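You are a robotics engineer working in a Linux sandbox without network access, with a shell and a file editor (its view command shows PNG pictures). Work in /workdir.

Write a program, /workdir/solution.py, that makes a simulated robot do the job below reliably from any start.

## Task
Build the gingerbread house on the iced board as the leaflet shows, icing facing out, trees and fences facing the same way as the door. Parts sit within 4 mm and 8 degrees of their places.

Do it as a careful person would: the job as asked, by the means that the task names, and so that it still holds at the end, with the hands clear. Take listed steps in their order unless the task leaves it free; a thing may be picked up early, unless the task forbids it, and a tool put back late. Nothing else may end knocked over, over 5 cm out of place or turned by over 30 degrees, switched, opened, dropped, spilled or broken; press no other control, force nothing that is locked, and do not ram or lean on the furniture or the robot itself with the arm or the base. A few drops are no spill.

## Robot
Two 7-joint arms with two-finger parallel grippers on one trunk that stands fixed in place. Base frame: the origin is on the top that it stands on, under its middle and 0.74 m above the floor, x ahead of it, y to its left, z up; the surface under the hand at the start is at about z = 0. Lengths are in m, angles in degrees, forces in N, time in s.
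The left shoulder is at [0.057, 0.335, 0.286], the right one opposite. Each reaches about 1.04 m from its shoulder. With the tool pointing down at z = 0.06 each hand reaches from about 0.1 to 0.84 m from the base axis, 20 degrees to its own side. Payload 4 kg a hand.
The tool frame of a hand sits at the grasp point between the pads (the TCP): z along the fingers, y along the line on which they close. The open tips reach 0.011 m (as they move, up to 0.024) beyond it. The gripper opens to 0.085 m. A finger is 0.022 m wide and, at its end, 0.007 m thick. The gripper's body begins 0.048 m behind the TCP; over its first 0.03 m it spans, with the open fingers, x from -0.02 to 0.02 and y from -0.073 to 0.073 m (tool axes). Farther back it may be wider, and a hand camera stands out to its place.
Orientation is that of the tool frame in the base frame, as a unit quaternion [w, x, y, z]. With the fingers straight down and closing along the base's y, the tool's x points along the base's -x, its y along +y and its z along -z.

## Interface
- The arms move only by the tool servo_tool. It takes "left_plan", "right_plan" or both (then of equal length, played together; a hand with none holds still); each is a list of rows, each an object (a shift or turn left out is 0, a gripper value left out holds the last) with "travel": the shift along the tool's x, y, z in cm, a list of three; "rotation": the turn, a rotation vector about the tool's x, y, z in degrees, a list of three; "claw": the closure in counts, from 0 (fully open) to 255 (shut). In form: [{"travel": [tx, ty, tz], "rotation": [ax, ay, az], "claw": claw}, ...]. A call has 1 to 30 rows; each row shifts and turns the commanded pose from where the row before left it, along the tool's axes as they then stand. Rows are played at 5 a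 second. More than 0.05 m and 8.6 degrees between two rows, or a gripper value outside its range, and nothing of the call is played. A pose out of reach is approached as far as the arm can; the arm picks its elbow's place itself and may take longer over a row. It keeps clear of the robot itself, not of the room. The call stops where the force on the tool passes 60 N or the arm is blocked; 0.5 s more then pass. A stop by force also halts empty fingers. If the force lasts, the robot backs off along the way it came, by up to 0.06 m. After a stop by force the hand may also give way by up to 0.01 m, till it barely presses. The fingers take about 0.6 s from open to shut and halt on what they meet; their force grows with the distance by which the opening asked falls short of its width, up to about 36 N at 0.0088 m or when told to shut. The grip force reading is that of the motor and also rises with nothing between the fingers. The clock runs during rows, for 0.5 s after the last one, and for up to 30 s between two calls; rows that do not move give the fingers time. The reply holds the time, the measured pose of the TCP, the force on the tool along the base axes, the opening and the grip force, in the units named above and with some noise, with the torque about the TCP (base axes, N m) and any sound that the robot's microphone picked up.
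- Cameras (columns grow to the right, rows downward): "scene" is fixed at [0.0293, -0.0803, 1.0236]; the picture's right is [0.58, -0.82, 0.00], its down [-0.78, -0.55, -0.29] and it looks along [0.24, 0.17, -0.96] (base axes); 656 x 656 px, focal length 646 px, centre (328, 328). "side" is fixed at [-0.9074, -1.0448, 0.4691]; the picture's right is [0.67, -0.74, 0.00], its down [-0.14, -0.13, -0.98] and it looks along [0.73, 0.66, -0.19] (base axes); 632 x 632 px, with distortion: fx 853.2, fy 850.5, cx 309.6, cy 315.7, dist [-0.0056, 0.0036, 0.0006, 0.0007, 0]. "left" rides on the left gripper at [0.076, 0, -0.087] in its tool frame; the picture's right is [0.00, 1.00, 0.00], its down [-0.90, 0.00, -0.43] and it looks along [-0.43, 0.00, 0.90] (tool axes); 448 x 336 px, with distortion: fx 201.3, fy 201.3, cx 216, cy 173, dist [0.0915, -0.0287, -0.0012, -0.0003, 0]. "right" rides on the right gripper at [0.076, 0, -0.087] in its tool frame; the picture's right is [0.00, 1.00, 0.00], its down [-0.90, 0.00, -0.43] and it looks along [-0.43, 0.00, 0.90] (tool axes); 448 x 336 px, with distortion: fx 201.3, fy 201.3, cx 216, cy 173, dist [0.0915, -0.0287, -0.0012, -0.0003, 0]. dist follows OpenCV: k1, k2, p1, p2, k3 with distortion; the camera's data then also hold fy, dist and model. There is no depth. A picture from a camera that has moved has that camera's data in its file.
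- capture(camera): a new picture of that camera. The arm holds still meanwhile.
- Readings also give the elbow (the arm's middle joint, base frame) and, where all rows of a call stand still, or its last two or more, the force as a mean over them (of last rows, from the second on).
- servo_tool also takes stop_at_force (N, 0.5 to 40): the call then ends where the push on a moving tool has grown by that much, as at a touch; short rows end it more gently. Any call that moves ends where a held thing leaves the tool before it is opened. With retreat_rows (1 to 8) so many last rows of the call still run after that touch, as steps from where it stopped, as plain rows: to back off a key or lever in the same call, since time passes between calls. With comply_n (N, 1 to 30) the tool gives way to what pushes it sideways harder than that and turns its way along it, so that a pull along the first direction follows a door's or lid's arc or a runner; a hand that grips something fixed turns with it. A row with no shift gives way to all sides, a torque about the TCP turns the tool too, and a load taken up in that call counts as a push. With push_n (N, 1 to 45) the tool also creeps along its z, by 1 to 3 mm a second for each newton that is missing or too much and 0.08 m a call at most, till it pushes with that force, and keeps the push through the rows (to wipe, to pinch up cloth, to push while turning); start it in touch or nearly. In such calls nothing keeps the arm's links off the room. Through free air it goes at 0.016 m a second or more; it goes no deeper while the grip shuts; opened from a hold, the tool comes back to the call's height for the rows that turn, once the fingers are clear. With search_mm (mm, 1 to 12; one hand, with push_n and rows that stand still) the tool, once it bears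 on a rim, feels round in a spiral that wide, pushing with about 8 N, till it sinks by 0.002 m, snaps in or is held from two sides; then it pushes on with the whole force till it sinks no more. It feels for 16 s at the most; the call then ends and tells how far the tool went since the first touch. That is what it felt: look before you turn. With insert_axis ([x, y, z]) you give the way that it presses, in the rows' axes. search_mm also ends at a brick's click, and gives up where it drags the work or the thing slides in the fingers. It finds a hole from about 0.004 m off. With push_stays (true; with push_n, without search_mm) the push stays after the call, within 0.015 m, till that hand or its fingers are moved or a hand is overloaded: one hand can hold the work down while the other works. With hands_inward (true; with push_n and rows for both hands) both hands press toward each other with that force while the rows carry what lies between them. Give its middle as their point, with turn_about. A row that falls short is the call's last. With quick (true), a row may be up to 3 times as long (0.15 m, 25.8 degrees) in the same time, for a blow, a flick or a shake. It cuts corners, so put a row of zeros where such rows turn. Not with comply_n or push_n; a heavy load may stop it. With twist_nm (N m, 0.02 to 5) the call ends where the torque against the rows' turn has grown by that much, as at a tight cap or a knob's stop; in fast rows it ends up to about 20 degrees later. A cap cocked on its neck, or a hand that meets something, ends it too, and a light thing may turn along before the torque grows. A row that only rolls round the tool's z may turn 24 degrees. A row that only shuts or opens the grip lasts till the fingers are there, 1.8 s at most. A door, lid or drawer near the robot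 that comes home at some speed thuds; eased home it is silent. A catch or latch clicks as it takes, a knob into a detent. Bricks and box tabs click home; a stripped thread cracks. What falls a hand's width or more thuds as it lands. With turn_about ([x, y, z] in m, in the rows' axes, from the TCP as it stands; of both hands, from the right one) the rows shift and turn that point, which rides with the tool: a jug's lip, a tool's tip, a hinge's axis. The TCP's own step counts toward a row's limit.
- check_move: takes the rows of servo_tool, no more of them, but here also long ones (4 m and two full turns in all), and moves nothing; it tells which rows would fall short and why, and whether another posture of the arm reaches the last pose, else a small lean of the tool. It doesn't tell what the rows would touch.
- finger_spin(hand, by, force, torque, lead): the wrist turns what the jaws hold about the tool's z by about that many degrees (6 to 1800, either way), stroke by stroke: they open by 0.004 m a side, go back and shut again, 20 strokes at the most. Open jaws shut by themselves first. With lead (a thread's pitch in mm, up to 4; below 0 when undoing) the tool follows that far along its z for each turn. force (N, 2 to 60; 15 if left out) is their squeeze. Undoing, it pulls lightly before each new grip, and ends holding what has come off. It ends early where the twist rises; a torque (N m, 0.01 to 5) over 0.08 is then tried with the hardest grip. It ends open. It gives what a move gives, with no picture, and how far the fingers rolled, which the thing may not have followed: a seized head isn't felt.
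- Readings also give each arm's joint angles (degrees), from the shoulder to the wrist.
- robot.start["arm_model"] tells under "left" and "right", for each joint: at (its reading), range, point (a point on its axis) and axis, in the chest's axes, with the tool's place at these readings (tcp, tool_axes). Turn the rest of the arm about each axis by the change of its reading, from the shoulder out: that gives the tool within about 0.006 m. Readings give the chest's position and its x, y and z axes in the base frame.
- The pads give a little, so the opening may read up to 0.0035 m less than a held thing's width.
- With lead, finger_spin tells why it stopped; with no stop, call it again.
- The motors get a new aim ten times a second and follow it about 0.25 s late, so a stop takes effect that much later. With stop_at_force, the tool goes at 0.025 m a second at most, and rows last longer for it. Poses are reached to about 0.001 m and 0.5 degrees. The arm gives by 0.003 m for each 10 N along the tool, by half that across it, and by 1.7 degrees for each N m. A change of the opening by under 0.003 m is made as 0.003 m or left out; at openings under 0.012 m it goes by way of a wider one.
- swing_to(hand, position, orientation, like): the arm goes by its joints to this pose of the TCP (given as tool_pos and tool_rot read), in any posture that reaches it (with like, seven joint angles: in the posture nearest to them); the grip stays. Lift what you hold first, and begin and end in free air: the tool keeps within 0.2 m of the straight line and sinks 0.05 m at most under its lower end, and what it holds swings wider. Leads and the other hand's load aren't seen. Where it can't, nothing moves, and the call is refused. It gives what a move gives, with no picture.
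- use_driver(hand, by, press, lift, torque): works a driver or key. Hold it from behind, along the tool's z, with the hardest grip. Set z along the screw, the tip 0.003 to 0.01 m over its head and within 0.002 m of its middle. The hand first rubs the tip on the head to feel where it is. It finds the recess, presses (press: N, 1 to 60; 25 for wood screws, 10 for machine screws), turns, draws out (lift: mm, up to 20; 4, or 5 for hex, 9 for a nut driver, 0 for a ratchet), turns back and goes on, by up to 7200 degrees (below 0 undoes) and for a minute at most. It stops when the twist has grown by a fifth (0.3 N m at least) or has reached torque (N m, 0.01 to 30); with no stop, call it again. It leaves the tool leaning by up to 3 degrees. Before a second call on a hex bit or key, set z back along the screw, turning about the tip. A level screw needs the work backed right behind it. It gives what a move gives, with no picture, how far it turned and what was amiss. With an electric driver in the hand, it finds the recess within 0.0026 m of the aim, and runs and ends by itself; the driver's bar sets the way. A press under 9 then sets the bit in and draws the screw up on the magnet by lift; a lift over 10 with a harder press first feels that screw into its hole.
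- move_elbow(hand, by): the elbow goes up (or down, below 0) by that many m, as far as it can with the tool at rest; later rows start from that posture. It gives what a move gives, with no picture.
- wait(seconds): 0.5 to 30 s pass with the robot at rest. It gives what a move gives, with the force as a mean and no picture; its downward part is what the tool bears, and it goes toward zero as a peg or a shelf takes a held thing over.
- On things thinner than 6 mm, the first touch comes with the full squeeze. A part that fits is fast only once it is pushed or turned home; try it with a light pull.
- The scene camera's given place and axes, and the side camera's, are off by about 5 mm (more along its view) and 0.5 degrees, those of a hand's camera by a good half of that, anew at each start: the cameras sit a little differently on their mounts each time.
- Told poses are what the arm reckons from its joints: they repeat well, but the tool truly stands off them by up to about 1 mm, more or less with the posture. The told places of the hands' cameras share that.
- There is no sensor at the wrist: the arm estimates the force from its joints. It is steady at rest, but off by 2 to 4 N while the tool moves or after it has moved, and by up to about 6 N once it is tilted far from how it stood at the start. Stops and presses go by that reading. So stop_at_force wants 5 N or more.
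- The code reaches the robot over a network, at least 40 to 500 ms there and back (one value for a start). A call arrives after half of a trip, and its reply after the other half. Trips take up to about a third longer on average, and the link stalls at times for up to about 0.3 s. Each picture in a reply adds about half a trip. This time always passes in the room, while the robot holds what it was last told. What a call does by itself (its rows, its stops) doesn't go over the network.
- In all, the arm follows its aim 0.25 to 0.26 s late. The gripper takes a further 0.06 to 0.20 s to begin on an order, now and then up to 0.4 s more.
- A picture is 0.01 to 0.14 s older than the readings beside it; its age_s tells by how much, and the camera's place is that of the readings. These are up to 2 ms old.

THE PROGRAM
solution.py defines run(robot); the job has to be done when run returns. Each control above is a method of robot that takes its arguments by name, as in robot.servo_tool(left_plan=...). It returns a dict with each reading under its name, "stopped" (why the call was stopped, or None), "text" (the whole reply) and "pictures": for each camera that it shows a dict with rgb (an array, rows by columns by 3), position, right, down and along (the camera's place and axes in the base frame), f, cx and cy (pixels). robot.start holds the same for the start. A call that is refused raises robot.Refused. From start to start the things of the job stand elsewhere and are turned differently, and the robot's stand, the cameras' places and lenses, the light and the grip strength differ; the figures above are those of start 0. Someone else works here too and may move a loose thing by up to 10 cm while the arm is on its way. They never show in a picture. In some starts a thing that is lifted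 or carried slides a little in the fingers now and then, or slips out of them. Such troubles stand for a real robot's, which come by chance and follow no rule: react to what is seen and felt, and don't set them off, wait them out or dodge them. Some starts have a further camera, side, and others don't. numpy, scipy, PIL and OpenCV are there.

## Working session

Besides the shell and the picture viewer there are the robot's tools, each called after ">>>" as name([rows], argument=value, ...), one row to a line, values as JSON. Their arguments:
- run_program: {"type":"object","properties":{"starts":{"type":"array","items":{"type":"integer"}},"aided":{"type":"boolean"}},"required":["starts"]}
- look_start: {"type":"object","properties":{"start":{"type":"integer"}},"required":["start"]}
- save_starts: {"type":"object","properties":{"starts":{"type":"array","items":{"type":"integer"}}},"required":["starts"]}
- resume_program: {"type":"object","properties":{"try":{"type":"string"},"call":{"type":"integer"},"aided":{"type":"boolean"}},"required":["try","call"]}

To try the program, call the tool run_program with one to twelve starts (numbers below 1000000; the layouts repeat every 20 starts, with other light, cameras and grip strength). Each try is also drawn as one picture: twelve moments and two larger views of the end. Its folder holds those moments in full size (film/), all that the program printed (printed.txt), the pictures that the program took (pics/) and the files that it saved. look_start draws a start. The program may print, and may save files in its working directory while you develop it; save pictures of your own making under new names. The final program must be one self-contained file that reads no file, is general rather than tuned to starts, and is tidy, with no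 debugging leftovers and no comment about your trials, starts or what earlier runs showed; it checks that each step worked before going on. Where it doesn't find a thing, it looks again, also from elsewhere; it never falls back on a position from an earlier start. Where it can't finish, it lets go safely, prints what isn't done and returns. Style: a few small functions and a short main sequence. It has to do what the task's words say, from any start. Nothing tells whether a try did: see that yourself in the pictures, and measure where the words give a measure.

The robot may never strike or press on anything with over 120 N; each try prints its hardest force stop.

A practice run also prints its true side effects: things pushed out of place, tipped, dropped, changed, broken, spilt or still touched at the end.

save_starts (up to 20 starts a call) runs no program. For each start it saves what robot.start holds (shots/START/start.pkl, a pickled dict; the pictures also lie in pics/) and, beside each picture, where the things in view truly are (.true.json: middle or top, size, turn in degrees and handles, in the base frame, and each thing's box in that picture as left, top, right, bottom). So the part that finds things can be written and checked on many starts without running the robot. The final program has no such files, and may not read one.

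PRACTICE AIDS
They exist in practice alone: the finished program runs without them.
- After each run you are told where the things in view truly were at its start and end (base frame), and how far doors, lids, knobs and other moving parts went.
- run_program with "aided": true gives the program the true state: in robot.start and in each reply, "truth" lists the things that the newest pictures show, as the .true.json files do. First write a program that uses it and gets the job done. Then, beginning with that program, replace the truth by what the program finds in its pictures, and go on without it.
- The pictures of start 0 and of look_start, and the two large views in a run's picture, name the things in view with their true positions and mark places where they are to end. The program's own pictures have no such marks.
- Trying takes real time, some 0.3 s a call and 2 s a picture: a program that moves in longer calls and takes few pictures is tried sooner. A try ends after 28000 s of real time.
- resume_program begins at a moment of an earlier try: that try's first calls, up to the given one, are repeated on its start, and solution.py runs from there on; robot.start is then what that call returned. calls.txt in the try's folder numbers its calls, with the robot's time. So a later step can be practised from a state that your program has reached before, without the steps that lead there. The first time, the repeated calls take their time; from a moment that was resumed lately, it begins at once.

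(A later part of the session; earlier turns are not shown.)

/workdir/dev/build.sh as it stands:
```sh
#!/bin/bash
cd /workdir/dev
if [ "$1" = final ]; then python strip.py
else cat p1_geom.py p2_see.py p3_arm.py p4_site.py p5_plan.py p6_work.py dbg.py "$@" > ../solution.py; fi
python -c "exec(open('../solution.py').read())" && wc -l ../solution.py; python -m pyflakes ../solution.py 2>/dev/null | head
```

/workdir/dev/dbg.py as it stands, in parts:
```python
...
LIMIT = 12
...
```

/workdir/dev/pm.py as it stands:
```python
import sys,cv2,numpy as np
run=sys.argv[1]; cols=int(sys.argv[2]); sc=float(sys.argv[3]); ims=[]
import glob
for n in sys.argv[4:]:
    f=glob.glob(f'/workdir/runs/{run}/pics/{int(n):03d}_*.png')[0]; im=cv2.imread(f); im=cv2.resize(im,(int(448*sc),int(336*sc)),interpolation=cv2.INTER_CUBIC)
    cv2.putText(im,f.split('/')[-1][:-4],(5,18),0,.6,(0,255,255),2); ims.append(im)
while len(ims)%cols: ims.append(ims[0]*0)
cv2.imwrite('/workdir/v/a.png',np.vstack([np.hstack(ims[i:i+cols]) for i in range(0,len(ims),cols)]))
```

```bash
cd /workdir/runs/090_start122; grep -v "poised\|\[in\]" say.txt | cut -c1-150; python ../../dev/pm.py 090_start122 4 0.85 $(ls pics | grep png | awk -F_ '{print $1}' | sort -n | tail -12)
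```

```text
1568 #762 p0 STEP right fence
1584 #768 p1   refit fence [-0.4 -0.3 -0. ] ypr [-0. -0. -0.] 46/55 
1584 #768 p1   face True icing 0.85 red 0.00
1584 #768 p1   PLACED right fence 270.0 mm 4.2 deg [243.7 116.1  -0.4] ypr [-4.2  0.1  0. ]
1584 #768 p1   plan left cost 12.0 tilt 16 [-20.9  -0.   42.3] ypr [  0. -16. 180.] [76. 69. -1. 31. -6. 66. 27.] [ 80.  36.  -1. 102.  -5.  32.  20.]
1609 #777 p2   refit fence [-0.1  1.2  0. ] ypr [ 0.9 -0.  -0. ] 68/71 
1611 #778 p2     [around] [-0.6  0.2  0.8] ypr [ 0.2 -0.2  0. ] F=[0.4, -0.4, 0.6] gap=22.9 grip=0.2
1615 #781 p2     pinch 0.0003333333333333333 0.0071 0.0
1617 #783 p2     pinch 0.0003333333333333333 0.0068 0.5
1619 #785 p2     pinch 0.0003333333333333333 0.0068 2.3
1621 #787 p2     pinch 0.0003333333333333333 0.0068 3.0
1621 #787 p2     [shut] [-0.6  0.2  0.8] ypr [ 0.2 -0.2  0. ] F=[0.4, -0.4, 0.6] gap=6.8 grip=3.0
1622 #788 p2     [lifted] [-0.6  0.4  0.3] ypr [ 0.2 -0.2  0. ] F=[-0.4, 0.2, -0.9] gap=6.8 grip=2.5
1634 #792 p2     [entry] [-0.2 -0.3 -0.2] ypr [-0.   0.   0.2] F=[-1.0, 1.6, -0.3] gap=6.8 grip=2.4
1643 #794 p2   watch [ 0.22 -0.12  0.05] [-28.  44. -12. 118. -31.  78.  -9.]
1643 #796 p4   board [-0.  -0.1 -0. ] ypr [-0.  0.  0.] [('64/64', '[ 0.  -0.   0.1] ypr [ 0. -0. -0.]'), ('56/56', '[-0.6  1.3 -0.4] ypr [-0.  0.  0.
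1643 #796 p4   regard fence [ 0.4 -0.1  1.8] ypr [ 0.  -0.7 -0. ] 55/56 
1643 #796 p4     at [-1.6  0.5 42.5] ypr [0.1 4.3 0.2] F [-1.0, 1.6, -0.3] grip 2.4
1645 #799 p6   board [ 0.2 -0.1 -0. ] ypr [-0.  0.  0.] [('53/53', '[ 0.  -0.   0.2] ypr [ 0. -0. -0.]'), ('47/47', '[-0.7  1.4 -0.3] ypr [-0.   0.   
1645 #799 p6   regard fence [ 0.3 -0.2 -0. ] ypr [ 0.   0.2 -0. ] 46/47 
1645 #799 p6     at [-1.8  0.4 19.7] ypr [0.2 5.  0.1] F [-0.8, 0.4, -1.0] grip 2.7
1648 #803 p8   board [ 0.   0.3 -0. ] ypr [0. 0. 0.] [('50/50', '[ 0. -0.  0.] ypr [ 0. -0. -0.]'), ('42/42', '[-0.7  1.2 -0.1] ypr [-0.  0.  0.]')]
1648 #803 p8   regard fence [-1.3 -0.1  3.2] ypr [ 0.   2.2 -0. ] 20/24 
1648 #803 p8     at [-0.9  3.1 10.1] ypr [0.1 2.  0. ] F [-0.1, 0.2, 3.4] grip 2.8
1648 #803 p8   MISSED
1650 #806 p10   board [ 0. -0. -0.] ypr [-0.  0.  0.] [('53/53', '[ 0.  -0.   0.1] ypr [ 0. -0. -0.]'), ('46/46', '[-0.8  1.1 -0.3] ypr [-0.  0.  0.]'
1650 #806 p10   regard fence [1.  0.1 1.8] ypr [ 0.  -1.8  0. ] 40/40 
1650 #806 p10     at [-0.6  0.6 22. ] ypr [0.3 2.9 0.2] F [-0.7, -2.3, -1.5] grip 2.3
1656 #813 p12   board [-0.2 -0.3 -0. ] ypr [0. 0. 0.] [('47/47', '[ 0. -0. -0.] ypr [0. 0. 0.]'), ('42/42', '[-0.5  1.5 -0.2] ypr [-0.1  0.1  0. ]')]
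1656 #813 p12   regard fence [-1.6 -0.1  3.6] ypr [ 0.   2.1 -0. ] 16/18 
1656 #813 p12     at [-0.9 -3.8 11. ] ypr [ 0.1  1.9 -0. ] F [-1.4, -0.5, 2.5] grip 2.6
1656 #813 p12   MISSED
1658 #816 p14   board [ 0.1  0.1 -0. ] ypr [-0.  0.  0.] [('53/53', '[0.1 0.  0.3] ypr [ 0. -0. -0.]'), ('47/47', '[-0.7  1.4 -0.4] ypr [-0.  0.  0.]'
1658 #816 p14   regard fence [ 1.2 -0.2  1.2] ypr [ 0. -2. -0.] 34/34 
1658 #816 p14     at [-1.5  0.4 21.5] ypr [0.2 2.9 0. ] F [0.3, 0.9, -1.2] grip 2.5
1664 #823 p16   board [ 0.1  0.2 -0. ] ypr [0. 0. 0.] [('48/48', '[ 0.  -0.   0.1] ypr [ 0. -0. -0.]'), ('42/42', '[-0.6  1.3 -0.1] ypr [-0.  0.  0.]'
1664 #823 p16   regard fence [-1.1 -0.2  2.6] ypr [ 0.   1.9 -0. ] 15/18 
1664 #823 p16     at [-0.1  3.7 10.1] ypr [ 0.1  1.8 -0. ] F [-1.4, -1.5, 3.5] grip 2.4
1664 #823 p16   MISSED
1665 #826 p18   board [-0.2  0.  -0. ] ypr [0. 0. 0.] [('50/50', '[0.  0.  0.2] ypr [ 0. -0. -0.]'), ('47/47', '[-0.5  1.1 -0.3] ypr [-0.1  0.1  0. ]'
1665 #826 p18   regard fence [ 0.5 -0.   1.4] ypr [ 0.  -2.3  0. ] 31/32 
1665 #826 p18     at [-1.   0.4 22.5] ypr [ 0.1  2.7 -0.1] F [-0.7, 0.9, 0.1] grip 2.4
1671 #833 p20   board [ 0.2 -0.   0. ] ypr [-0.1  0.   0. ] [('44/44', '[0.  0.  0.2] ypr [ 0. -0. -0.]'), ('42/42', '[-0.6  1.1 -0.1] ypr [0.  0.  0.
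1671 #833 p20   regard fence [-1.   0.   2.7] ypr [0.  1.7 0. ] 12/13 
1671 #833 p20     at [ 0.1 -2.8 11. ] ypr [0.2 1.4 0. ] F [0.2, -1.1, 2.8] grip 2.6
1671 #833 p20   MISSED
1673 #834 p20 TROUBLE the fence does not go into its place
1688 #840 p20   LAY [190.  50.   0.] ypr [0. 0. 0.]
1692 #842 p20     [open] [ 0.2 -0.1  0.4] ypr [ 0.2 -0.2 -0. ] F=[-1.6, 2.0, 0.2] gap=12.7 grip=0.0
1782 #882 p35 board [ 228.  -130.9   19. ] ypr [-97.4  -0.   -0. ] 1488/1488
1782 #882 p35   found fence [191.   50.6   0.4] ypr [-0.3  0.2  0. ] 0.92 
1793 #885 p36   refit fence [-0.4  1.1 -0. ] ypr [ 0.6 -0.   0. ] 48/51 
1793 #885 p36   face True icing 0.65 red 0.00
1793 #885 p36   PLACED right fence 229.9 mm 97.0 deg [-227.3   33.8   -6.6] ypr [97.   0.1  0. ]
1793 #885 p36   plan left cost 4.5 tilt 0 [-0.   0.  46.9] ypr [  0.   0. 180.] [ 52.  24. -16. 129.  13.  28. -78.] [81. 37. -1. 97. -1. 41. 17.]
1812 #890 p37   refit fence [ 0.4 -0.4 -0. ] ypr [ 0.  0. -0.] 62/63 
1815 #891 p37     [around] [ 0.3 -0.6  0. ] ypr [ 0.2 -0.2 -0. ] F=[-0.9, 1.2, -0.1] gap=22.9 grip=0.0
1818 #894 p37     pinch 0.0003333333333333333 0.0077 0.1
1820 #896 p37     pinch 0.0003333333333333333 0.0068 0.0
1822 #898 p37     pinch 0.0003333333333333333 0.0068 2.1
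1824 #900 p37     pinch 0.0003333333333333333 0.0068 2.5
1826 #902 p37     pinch 0.0006666666666666666 0.0068 2.2
1828 #904 p37     pinch 0.0006666666666666666 0.0068 2.9
1828 #904 p37     [shut] [ 0.2 -0.7  0. ] ypr [ 0.2 -0.2 -0. ] F=[-0.7, 1.3, 0.0] gap=6.8 grip=2.9
1830 #905 p37     [lifted] [ 0.2 -0.7 -0.1] ypr [ 0.2 -0.1 -0. ] F=[0.0, 0.7, -0.5] gap=6.8 grip=1.9
1838 #908 p37     [entry] [ 0.3 -0.1 -0. ] ypr [-0.1  0.   0. ] F=[-0.9, 0.0, -1.0] gap=6.8 grip=2.4
1853 #911 p37   watch [ 0.19 -0.12  0.13] [   3.   25.   -8.  115.  -13.   58. -125.]
1853 #913 p39   board [0.5 0.1 0. ] ypr [-0. -0.  0.] [('66/66', '[0.1 0.  0.2] ypr [ 0. -0. -0.]'), ('147/147', '[-0.7  0.4  0.2] ypr [0. 0. 0.]')]
1853 #913 p39   regard fence [-0.1  0.1  1.2] ypr [ 0.  -0.4  0. ] 87/87 
1853 #913 p39     at [ 1.8  0.2 41.9] ypr [ 0.1 -5.4  0. ] F [-0.9, 0.0, -1.0] grip 2.4
1855 #916 p41   board [-0.2 -0.3  0. ] ypr [0.1 0.  0. ] [('53/53', '[ 0. -0.  0.] ypr [ 0. -0.  0.]'), ('122/123', '[-0.6  0.8  0.1] ypr [-0.1  0.   
1855 #916 p41   regard fence [0.6 0.1 0.3] ypr [ 0.  -0.6 -0. ] 67/72 
1855 #916 p41     at [ 2.3  0.4 19.7] ypr [ 0.  -5.4 -0.1] F [0.1, 0.4, 1.2] grip 2.4
1860 #921 p43   board [0.  0.2 0. ] ypr [-0. -0.  0.] [('49/51', '[0.  0.  0.1] ypr [ 0. -0. -0.]'), ('116/116', '[-0.6  0.6  0.3] ypr [-0.1  0.   0. 
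1860 #921 p43   regard fence [-0.7 -0.4  5.1] ypr [ 0. -1.  0.] 32/39 
1860 #921 p43     at [-1.1  2.8 11.5] ypr [ 0.  -0.8  0.1] F [-0.1, 2.1, 4.0] grip 3.0
1860 #921 p43   MISSED
1862 #924 p45   board [ 0.  -0.1  0. ] ypr [ 0. -0.  0.] [('52/52', '[ 0. -0.  0.] ypr [ 0. -0.  0.]'), ('123/124', '[-0.6  0.7  0.3] ypr [-0.1  0.   
1862 #924 p45   regard fence [-0.4  0.1  0.9] ypr [0.  1.2 0. ] 67/68 
1862 #924 p45     at [ 1.5  0.8 21. ] ypr [-0.  -3.8 -0.1] F [0.1, -0.1, 0.2] grip 2.4
1868 #931 p47   board [-0.1 -0.1  0. ] ypr [-0.1 -0.  -0. ] [('45/45', '[ 0. -0. -0.] ypr [ 0. -0.  0.]'), ('116/116', '[-0.5  0.8  0.3] ypr [-0.  0. 
1868 #931 p47   regard fence [-0.2  0.1  1.3] ypr [0.  0.8 0. ] 31/31 
1868 #931 p47     at [-0.3 -0.6  6.8] ypr [ 0.1  0.9 -0.3] F [-1.0, 2.5, 0.1] grip 2.4
1870 #932 p47     [seated] [ 0.2 -0.2 -0.5] ypr [-0. -0.  0.] F=[-1.8, 1.7, 3.5] gap=6.8 grip=2.2
1870 #934 p49   board [0.2 0.2 0. ] ypr [ 0.1 -0.  -0. ] [('43/43', '[ 0. -0.  0.] ypr [ 0.  0. -0.]'), ('116/116', '[-0.6  0.6  0.3] ypr [-0.1  0.   
1870 #934 p49   regard fence [-0.1 -0.  -1. ] ypr [0.  0.2 0. ] 26/26 
1870 #934 p49     at [ 0.4 -0.6  0.4] ypr [0.1 0.1 0. ] F [-1.8, 1.7, 3.5] grip 2.2
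1871 #935 p49     [open] [-0.5 -0.1  0.4] ypr [-0. -0.  0.] F=[1.2, 0.5, 0.3] gap=12.7 grip=0.1
1872 #938 p51   board [-0.1 -0.1  0. ] ypr [-0. -0. -0.] [('57/57', '[ 0.  -0.   0.1] ypr [ 0.  0. -0.]'), ('116/116', '[-0.5  0.7  0.3] ypr [-0.  0. 
1872 #938 p51   regard fence [ 0.7 -0.   0.3] ypr [ 0.8 -1.2 -0.6] 94/96 
1872 #938 p51   PLACED right fence 1.2 mm 1.5 deg [ 1.2 -0.4  0.7] ypr [ 0.9 -1.  -0.6]
1872 #938 p51   PLACED right fence 1.2 mm 1.5 deg [ 1.2 -0.4  0.7] ypr [ 0.9 -1.  -0.6]
1872 #938 p51   TRUE 
1912 #952 p54   board [-1.5 -0.6  0. ] ypr [-0.1 -0.  -0. ] [('92/92', '[-0.2 -0.1  0.3] ypr [-0. -0.  0.]'), ('102/102', '[ 1.  -0.2  0.2] ypr [ 0. -
1912 #952 p54   over gable [0.2 0.3 0.3] ypr [0.  0.  0.4] 33/35 
1912 #952 p54   over gable [ 0.  -0.2  0.1] ypr [-0.2  0.1 -0.1] 28/30 
1912 #952 p54   over wall [0. 0. 0.] ypr [ 0.  0. -0.] 0/0 
1912 #952 p54   over wall [0. 0. 0.] ypr [ 0.  0. -0.] 0/0 
1912 #952 p54   over roof slab [1.  0.8 0.2] ypr [-0.  -0.4 -0.3] 124/170 
1912 #952 p54   over roof slab [ 0.2 -0.7 -0.2] ypr [-0.   0.2 -0.8] 107/153 
1912 #952 p54   over chimney [-0.7  0.2  0.4] ypr [-0.2  0.2  1. ] 85/150 
1912 #952 p54   over tree [ 0.1 -0.2  0.5] ypr [-0.1 -0.4 -0.4] 118/136 
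1912 #952 p54   over tree [-0.3 -0.7  0.1] ypr [-0.1  1.  -0.4] 110/137 
1912 #952 p54   over lollipop [-0.5  1.  -0.3] ypr [-0.  -1.1  3. ] 102/105 
1912 #952 p54   over fence [-0.3  0.  -0.1] ypr [ 0.1  0.4 -0.6] 134/136 
1912 #952 p54   over fence [-0.7  1.   0.3] ypr [-0.5  0.5  1.5] 133/137 
1912 #952 p54   PLACED left roof slab 2.0 mm 1.1 deg [ 0.2  1.6 -0.9] ypr [-0.6  0.4 -0.9]
1912 #952 p54   PLACED right roof slab 1.6 mm 1.0 deg [ 0.3 -1.7  0.1] ypr [-0.6 -0.2 -0.8]
1912 #952 p54   PLACED chimney 1.2 mm 0.9 deg [-1.  -1.1  0.3] ypr [ 0.1  0.4 -0.7]
1912 #952 p54   PLACED lollipop [-2.21  0.16  0.01]
1920 #956 p54 cpu 36
1920 #956 p54   PLACED door gable 0.5 mm 0.6 deg [-0.4  0.7 -0.3] ypr [-0.1  0.   0.6]
1920 #956 p54   PLACED window gable 0.9 mm 0.4 deg [-1.1  0.1 -0.4] ypr [-0.2  0.3  0.3]
1920 #956 p54   PLACED left wall 1.5 mm 2.1 deg [-0.5  2.4 -0.6] ypr [0.5 0.3 2. ]
1920 #956 p54   PLACED right wall 0.4 mm 1.1 deg [-0.2  0.9  0.1] ypr [0.3 0.4 1. ]
1920 #956 p54   PLACED left roof slab 2.0 mm 1.1 deg [ 0.2  1.6 -0.9] ypr [-0.6  0.4 -0.9]
1920 #956 p54   PLACED right roof slab 1.6 mm 1.0 deg [ 0.3 -1.7  0.1] ypr [-0.6 -0.2 -0.8]
1920 #956 p54   PLACED chimney 1.2 mm 0.9 deg [-1.  -1.1  0.3] ypr [ 0.1  0.4 -0.7]
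1920 #956 p54   PLACED left tree 1.2 mm 0.3 deg [-0.4  0.3 -1.2] ypr [-0.2  0.1 -0. ]
1920 #956 p54   PLACED right tree 1.0 mm 2.2 deg [ 0.1  0.9 -0.9] ypr [ 2.  -0.3  0.7]
1920 #956 p54   PLACED lollipop [-2.21  0.16  0.01]
1920 #956 p54   PLACED left fence 0.9 mm 0.4 deg [-0.5 -0.   0.6] ypr [ 0.2 -0.3 -0.1]
1920 #956 p54   PLACED right fence 1.1 mm 1.1 deg [0.5 0.5 1. ] ypr [ 0.4 -0.5  0.9]
```

View /workdir/v/a.png

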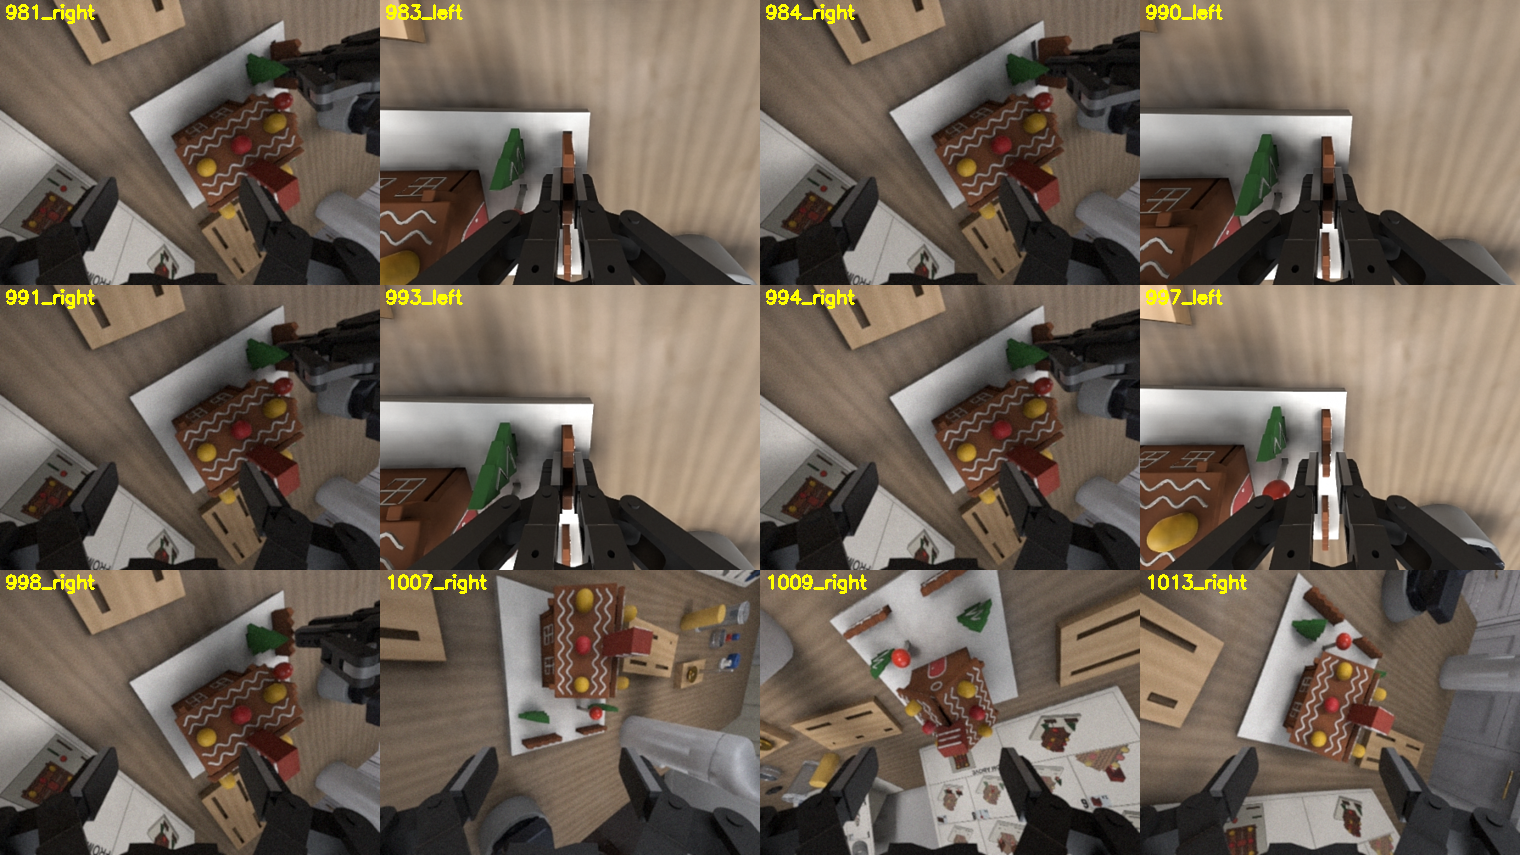

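```bash
cd /workdir/dev; cat > h2.py <<'E'
RESUME = '/workdir/runs/075_start122/state11.pkl'; LIMIT = 1
SEARCH = [(0, 3.5), (0, -3.5)] + SEARCH
E
./build.sh h2.py
```

```text
2172 ../solution.py
```

>>> resume_program(try="075_start122", call=761)

```text
start 122: the program ran to its end; ended at 1714 s after 89 calls; force stops 0; side effects: none; picture: runs/091_start122/film.png
truly, at the start (base frame, m): iced board middle [0.228, -0.131, 0.009], turned -97.0 degrees; door gable middle [0.353, 0.076, 0.059], turned -96.0 degrees; window gable middle [0.367, 0.216, 0.059], turned -96.0 degrees; gingerbread wall middle [0.307, 0.222, 0.038], turned -96.0 degrees; biscuit tree middle [0.297, -0.314, 0.041], turned -102.0 degrees; biscuit fence middle [0.233, -0.33, 0.025], turned -102.0 degrees; gingerbread wall middle [0.293, 0.082, 0.038], turned -96.0 degrees; biscuit tree middle [0.282, -0.389, 0.041], turned -102.0 degrees; biscuit fence middle [0.213, -0.428, 0.025], turned -102.0 degrees; red lollipop middle [0.429, -0.382, 0.008], turned 82.0 degrees; roof slab middle [0.157, 0.186, 0.012], turned -88.0 degrees; roof slab middle [0.169, 0.042, 0.012], turned -83.0 degrees; biscuit chimney middle [0.056, -0.204, 0.019], turned 21.0 degrees; chilled dough log middle [0.315, -0.55, 0.04], turned -90.0 degrees; clear barrel middle [0.315, -0.64, 0.05], turned -90.0 degrees; gingerbread leaflet middle [0.519, -0.117, 0.133], turned -92.0 degrees
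truly, at the end (base frame, m): iced board middle [0.228, -0.131, 0.009], turned -97.0 degrees; door gable middle [0.218, -0.13, 0.059], turned -97.0 degrees; window gable middle [0.308, -0.142, 0.059], turned 83.0 degrees; gingerbread wall middle [0.258, -0.177, 0.038], turned -7.0 degrees; biscuit tree middle [0.185, -0.059, 0.041], turned -97.0 degrees; biscuit fence middle [0.141, -0.067, 0.025], turned -97.0 degrees; biscuit tree middle [0.168, -0.19, 0.041], turned -97.0 degrees; biscuit fence middle [0.128, -0.17, 0.025], turned -97.0 degrees; red lollipop middle [0.173, -0.151, 0.04], turned 140.0 degrees; roof slab middle [0.258, -0.17, 0.098], turned -98.0 degrees; roof slab middle [0.267, -0.102, 0.098], turned -98.0 degrees; biscuit chimney middle [0.262, -0.136, 0.128], turned 82.0 degrees; piston rod middle [0.175, -0.64, 0.05], turned -90.0 degrees; star disc middle [0.175, -0.568, 0.033], turned -90.0 degrees; clear barrel middle [0.315, -0.64, 0.05], turned -90.0 degrees; parts holder middle [0.175, -0.6, 0.016], turned -90.0 degrees
1714 #850 p23 cpu 13
The house is built.
```

```bash
cd /workdir/runs/091_start122; grep -v "poised\|\[in\]\|board\|pinch\|over" say.txt | cut -c1-150 | head -50
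```

```text
1568 #762 p0 STEP right fence
1583 #768 p1   refit fence [-0.2 -0.4 -0. ] ypr [-0.2 -0.  -0. ] 49/56 
1583 #768 p1   face True icing 0.84 red 0.00
1583 #768 p1   PLACED right fence 270.0 mm 4.2 deg [243.8 116.1  -0.4] ypr [-4.2  0.1  0. ]
1583 #768 p1   plan left cost 12.0 tilt 16 [-20.9   0.   42.3] ypr [  0. -16. 180.] [76. 69. -1. 31. -6. 66. 27.] [ 80.  36.  -1. 102.  -5.  32.  20.]
1609 #777 p2   refit fence [-0.4  1.   0. ] ypr [ 0.6 -0.  -0. ] 57/71 
1611 #778 p2     [around] [-0.6  0.2  0.3] ypr [-0.1  0.   0. ] F=[-0.3, 1.0, 0.5] gap=22.9 grip=0.0
1622 #789 p2     [shut] [-0.6  0.3 -0.2] ypr [-0.1  0.   0. ] F=[-0.4, 0.9, 0.2] gap=6.8 grip=2.6
1624 #790 p2     [lifted] [-0.2  0.1  0.2] ypr [-0.1  0.   0. ] F=[0.8, -0.5, -1.9] gap=6.8 grip=2.8
1636 #794 p2     [entry] [ 1.  -0.6 -0.8] ypr [ 0.1 -0.1  0.1] F=[-0.4, 0.7, -0.7] gap=6.8 grip=3.0
1645 #796 p2   watch [ 0.22 -0.12  0.05] [-28.  44. -12. 118. -31.  78.  -9.]
1645 #798 p4   regard fence [ 0.4 -0.2  0.7] ypr [ 0.  -0.3 -0. ] 54/55 
1645 #798 p4     at [-0.8  0.7 42.3] ypr [-0.1  4.7  0.2] F [-0.4, 0.7, -0.7] grip 3.0
1647 #801 p6   regard fence [ 0.3 -0.1  0.5] ypr [ 0.   0.1 -0. ] 45/46 
1647 #801 p6     at [-1.3  0.5 20.5] ypr [0.  4.9 0.1] F [-0.3, 0.3, 1.3] grip 1.9
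1653 #808 p8   regard fence [-1.2 -0.3  3.9] ypr [ 0.  2. -0.] 20/24 
1653 #808 p8     at [-1.   2.9 11.3] ypr [-0.1  1.8  0.1] F [-1.4, -1.8, 2.2] grip 2.5
1653 #808 p8   MISSED
1654 #811 p10   regard fence [ 0.9 -0.1  1. ] ypr [ 0.  -1.9 -0. ] 40/40 
1654 #811 p10     at [-0.7  0.7 22.2] ypr [ 0.   2.7 -0. ] F [-0.7, -0.3, -1.5] grip 2.6
1659 #815 p12   regard fence [-1.6  0.1  3.7] ypr [0.  2.7 0. ] 16/18 
1659 #815 p12     at [-0.1 -3.7 10.8] ypr [-0.2  2.3  0. ] F [0.1, -2.1, 1.7] grip 2.4
1659 #815 p12   MISSED
1661 #818 p14   regard fence [0.8 0.2 1. ] ypr [ 0.  -2.6  0. ] 33/34 
1661 #818 p14     at [-0.6 -0.9 21.7] ypr [-0.2  2.5 -0.3] F [-0.9, 0.5, -0.1] grip 3.1
1666 #825 p16   regard fence [-1.2 -0.   1.2] ypr [0.  2.6 0. ] 14/14 
1666 #825 p16     at [-0.9  0.3  7.8] ypr [-0.2  2.6  0.1] F [0.6, -0.4, 0.8] grip 2.2
1668 #826 p16     [seated] [ 1.8  0.1 -3.1] ypr [ 0.2 -0.1  0.2] F=[-0.8, -0.3, 4.4] gap=7.1 grip=2.3
1668 #828 p18   regard fence [ 0.3 -0.1  0.6] ypr [-0.   0.9 -0. ] 10/11 
1668 #828 p18     at [-0.8  0.5  3. ] ypr [-0.2  1.1  0.2] F [-0.8, -0.3, 4.4] grip 2.3
1670 #829 p18     [open] [ 1.6  0.1 -3.3] ypr [ 0.1 -0.2  0. ] F=[0.4, -0.6, -0.2] gap=12.7 grip=0.1
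1672 #832 p20   regard fence [-0.   0.5 -2.3] ypr [ 0.4 -1.1  0.4] 105/109 
1672 #832 p20   PLACED right fence 1.3 mm 0.7 deg [-0.8  1.1  0.7] ypr [ 0.2 -0.   0.7]
1672 #832 p20   PLACED right fence 1.3 mm 0.7 deg [-0.8  1.1  0.7] ypr [ 0.2 -0.   0.7]
1672 #832 p20   TRUE 
1705 #846 p23   PLACED left roof slab 1.8 mm 1.2 deg [ 0.2  1.4 -0.7] ypr [-0.7  0.5 -0.8]
1705 #846 p23   PLACED right roof slab 1.7 mm 1.1 deg [ 0.3 -1.9 -0.2] ypr [-0.4 -0.2 -1. ]
1705 #846 p23   PLACED chimney 1.6 mm 2.1 deg [-1.  -1.9  0.2] ypr [ 0.2  0.2 -2.1]
1705 #846 p23   PLACED lollipop [0.22 0.22 0.06]
1714 #850 p23 cpu 13
1714 #850 p23   PLACED door gable 0.5 mm 0.7 deg [-0.3  0.8 -0.3] ypr [-0.  -0.1  0.7]
1714 #850 p23   PLACED window gable 1.0 mm 0.8 deg [-1.3  0.5 -0.5] ypr [-0.1  0.4  0.7]
1714 #850 p23   PLACED left wall 1.5 mm 2.1 deg [-0.5  2.4 -0.6] ypr [0.5 0.3 2. ]
1714 #850 p23   PLACED right wall 0.4 mm 1.1 deg [-0.2  0.9  0.1] ypr [0.3 0.4 1. ]
1714 #850 p23   PLACED left roof slab 1.8 mm 1.2 deg [ 0.2  1.4 -0.7] ypr [-0.7  0.5 -0.8]
1714 #850 p23   PLACED right roof slab 1.7 mm 1.1 deg [ 0.3 -1.9 -0.2] ypr [-0.4 -0.2 -1. ]
1714 #850 p23   PLACED chimney 1.6 mm 2.1 deg [-1.  -1.9  0.2] ypr [ 0.2  0.2 -2.1]
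1714 #850 p23   PLACED left tree 1.2 mm 0.3 deg [-0.5  0.4 -1. ] ypr [-0.2  0.1  0.1]
1714 #850 p23   PLACED right tree 1.3 mm 2.0 deg [ 0.1  0.8 -1.2] ypr [ 1.8 -0.6  0.6]
1714 #850 p23   PLACED lollipop [0.22 0.22 0.06]
```

```bash
cd /workdir/dev; ./build.sh final; python unused.py; diff final_v10.py ../solution.py; cp ../solution.py final_v11.py; mkdir -p old/092; cp p?_*.py old/092/
```

```text
2024 ../solution.py
long plans 29
unused def run
unused local rim eye
attrs set, never read []
undefined []
2024 lines; over 130: 0 over 120: 40 max 130
10c10
< from itertools import islice, product
---
> from itertools import chain, islice, product
1648a1649,1667
> def free_places(room, piece):
>     """Poses in which a piece can rest on a free part of the table, the nearest first."""
>     part = piece.shape
>     spots = [np.array([[x, y, 0.02, 0.03]]) for x in np.arange(0.14, 0.5, 0.05) for y in np.arange(-0.35, 0.36, 0.05)]
>     spots = [s[0, :3] for s in spots if min(distance_from(room.bodies(piece), s, False), room.off_clutter(s)[0]) > 0.04]
>     rest = np.eye(4) if part.flat else part.rest
>     return [shift(*spot[:2]) @ turn("z", heading) @ shift(*-carry(rest, part.middle) * [1, 1, 0]) @ rest
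>             for spot in sorted(spots, key=lambda spot: norm(spot - piece.middle))[:24:2] for heading in range(0, 360, 60)]
> 
> 
> def places_for_load(arm):
>     """The free places in which a hand can set its load down as it holds it, with the joint angles there."""
>     for pose in free_places(arm.room, Body(arm.load.shape, arm.tool @ arm.load.pose)):
>         tools = (up(5) @ pose @ inv(arm.load.pose))[None]
>         q, strain = arm.kin.postures(tools)
>         if strain[0] + tightness(arm, tools, q, opening(arm.gap), None) < 5:
>             yield pose, q[0]
> 
> 
1652,1665c1671,1678
<     spots = [np.array([[x, y, 0.02, 0.03]]) for x in np.arange(0.14, 0.5, 0.05) for y in np.arange(-0.35, 0.36, 0.05)]
<     with room.without(piece):
<         spots = [s[0, :3] for s in spots if min(distance_from(room.bodies(), s, False), room.off_clutter(s)[0]) > 0.04]
<     rest = np.eye(4) if part.flat else part.rest
<     rise = [inv(rest) @ up(mm) @ rest for mm in (40, 10, 5)]
<     for spot in sorted(spots, key=lambda spot: norm(spot - piece.middle))[:24:2]:
<         for heading in range(0, 360, 60):
<             pose = shift(*spot[:2]) @ turn("z", heading) @ shift(*-carry(rest, part.middle) * [1, 1, 0]) @ rest
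<             aside = Step(f"{step.name} laid aside", part, inv(room.board.pose) @ pose, [Way(rise[:1], rise[1:])], aside=True)
<             first = next(plans(arms, aside, piece), None)
<             with room.without(piece):
<                 second = first and next(plans(arms, step, Body(part, pose)), None)
<             if second:
<                 yield first.cost + second.cost, aside
---
>     for pose in free_places(room, piece):
>         rise = [inv(pose) @ up(mm) @ pose for mm in (40, 10, 5)]
>         aside = Step(f"{step.name} laid aside", part, inv(room.board.pose) @ pose, [Way(rise[:1], rise[1:])], aside=True)
>         first = next(plans(arms, aside, piece), None)
>         with room.without(piece):
>             second = first and next(plans(arms, step, Body(part, pose)), None)
>         if second:
>             yield first.cost + second.cost, aside
1741,1748c1754,1762
< def lay_down(arm, pose, q):
<     """Set the load down at a pose away from the board; q: about the joint angles over it."""
<     goal = pose @ inv(arm.load.pose)
<     above = shift(z=0.04) @ goal
<     if not arm.travel(above, arm.kin.solve(above[None], [q])[0][0]):
<         raise Trouble(f"there is no way to lay the {arm.load.shape.name} down")
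<     arm.glide(shift(z=0.5 * MM) @ goal, stop_at_force=6)
<     let_go(arm)
---
> def lay_down(arm, *place):
>     """Set the load down in a place (its pose, and about the joint angles over it), or else on a free part of the table."""
>     for pose, q in chain([place], places_for_load(arm)):
>         above, goal = [up(mm) @ pose @ inv(arm.load.pose) for mm in (40, 0.5)]
>         way = arm.follow(q, [above, goal])
>         if way is not None and arm.travel(above, way[0]):
>             arm.glide(goal, stop_at_force=6)
>             return let_go(arm)
>     raise Trouble(f"there is no way to lay the {arm.load.shape.name} down")
1777,1778c1791,1792
< def seat_load(site, plan, aside):
<     """One go at bringing the load from just over its seat right down into it; tells whether it got there.
---
> def is_home(arm, height):
>     """Whether the load may be let go at this height over its seat.
1780c1794,1795
<     The chimney is judged loosely, as the fingers hide most of it and it settles on the ridge by itself.
---
>     The chimney is judged loosely, as the fingers hide most of it and it settles on the ridge by itself. So is a
>     piece that has slid up the fingers till their tips meet the board: it sinks the rest of the way down its slot.
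1781a1797,1804
>     part = arm.load.shape
>     if part.flat and arm.hand().bottom < arm.room.icing:
>         return height < part.sunk - 4 * MM
>     return height < {SLAB: 3.2, CHIMNEY: 6.5}.get(part, 2.2) * MM
> 
> 
> def seat_load(site, plan, aside):
>     """One go at bringing the load from just over its seat right down into it; tells whether it got there."""
1794c1817
<         if check_load(site, plan) < {SLAB: 3.2, CHIMNEY: 6.5}.get(arm.load.shape, 2.2) * MM:
---
>         if is_home(arm, check_load(site, plan)):
```

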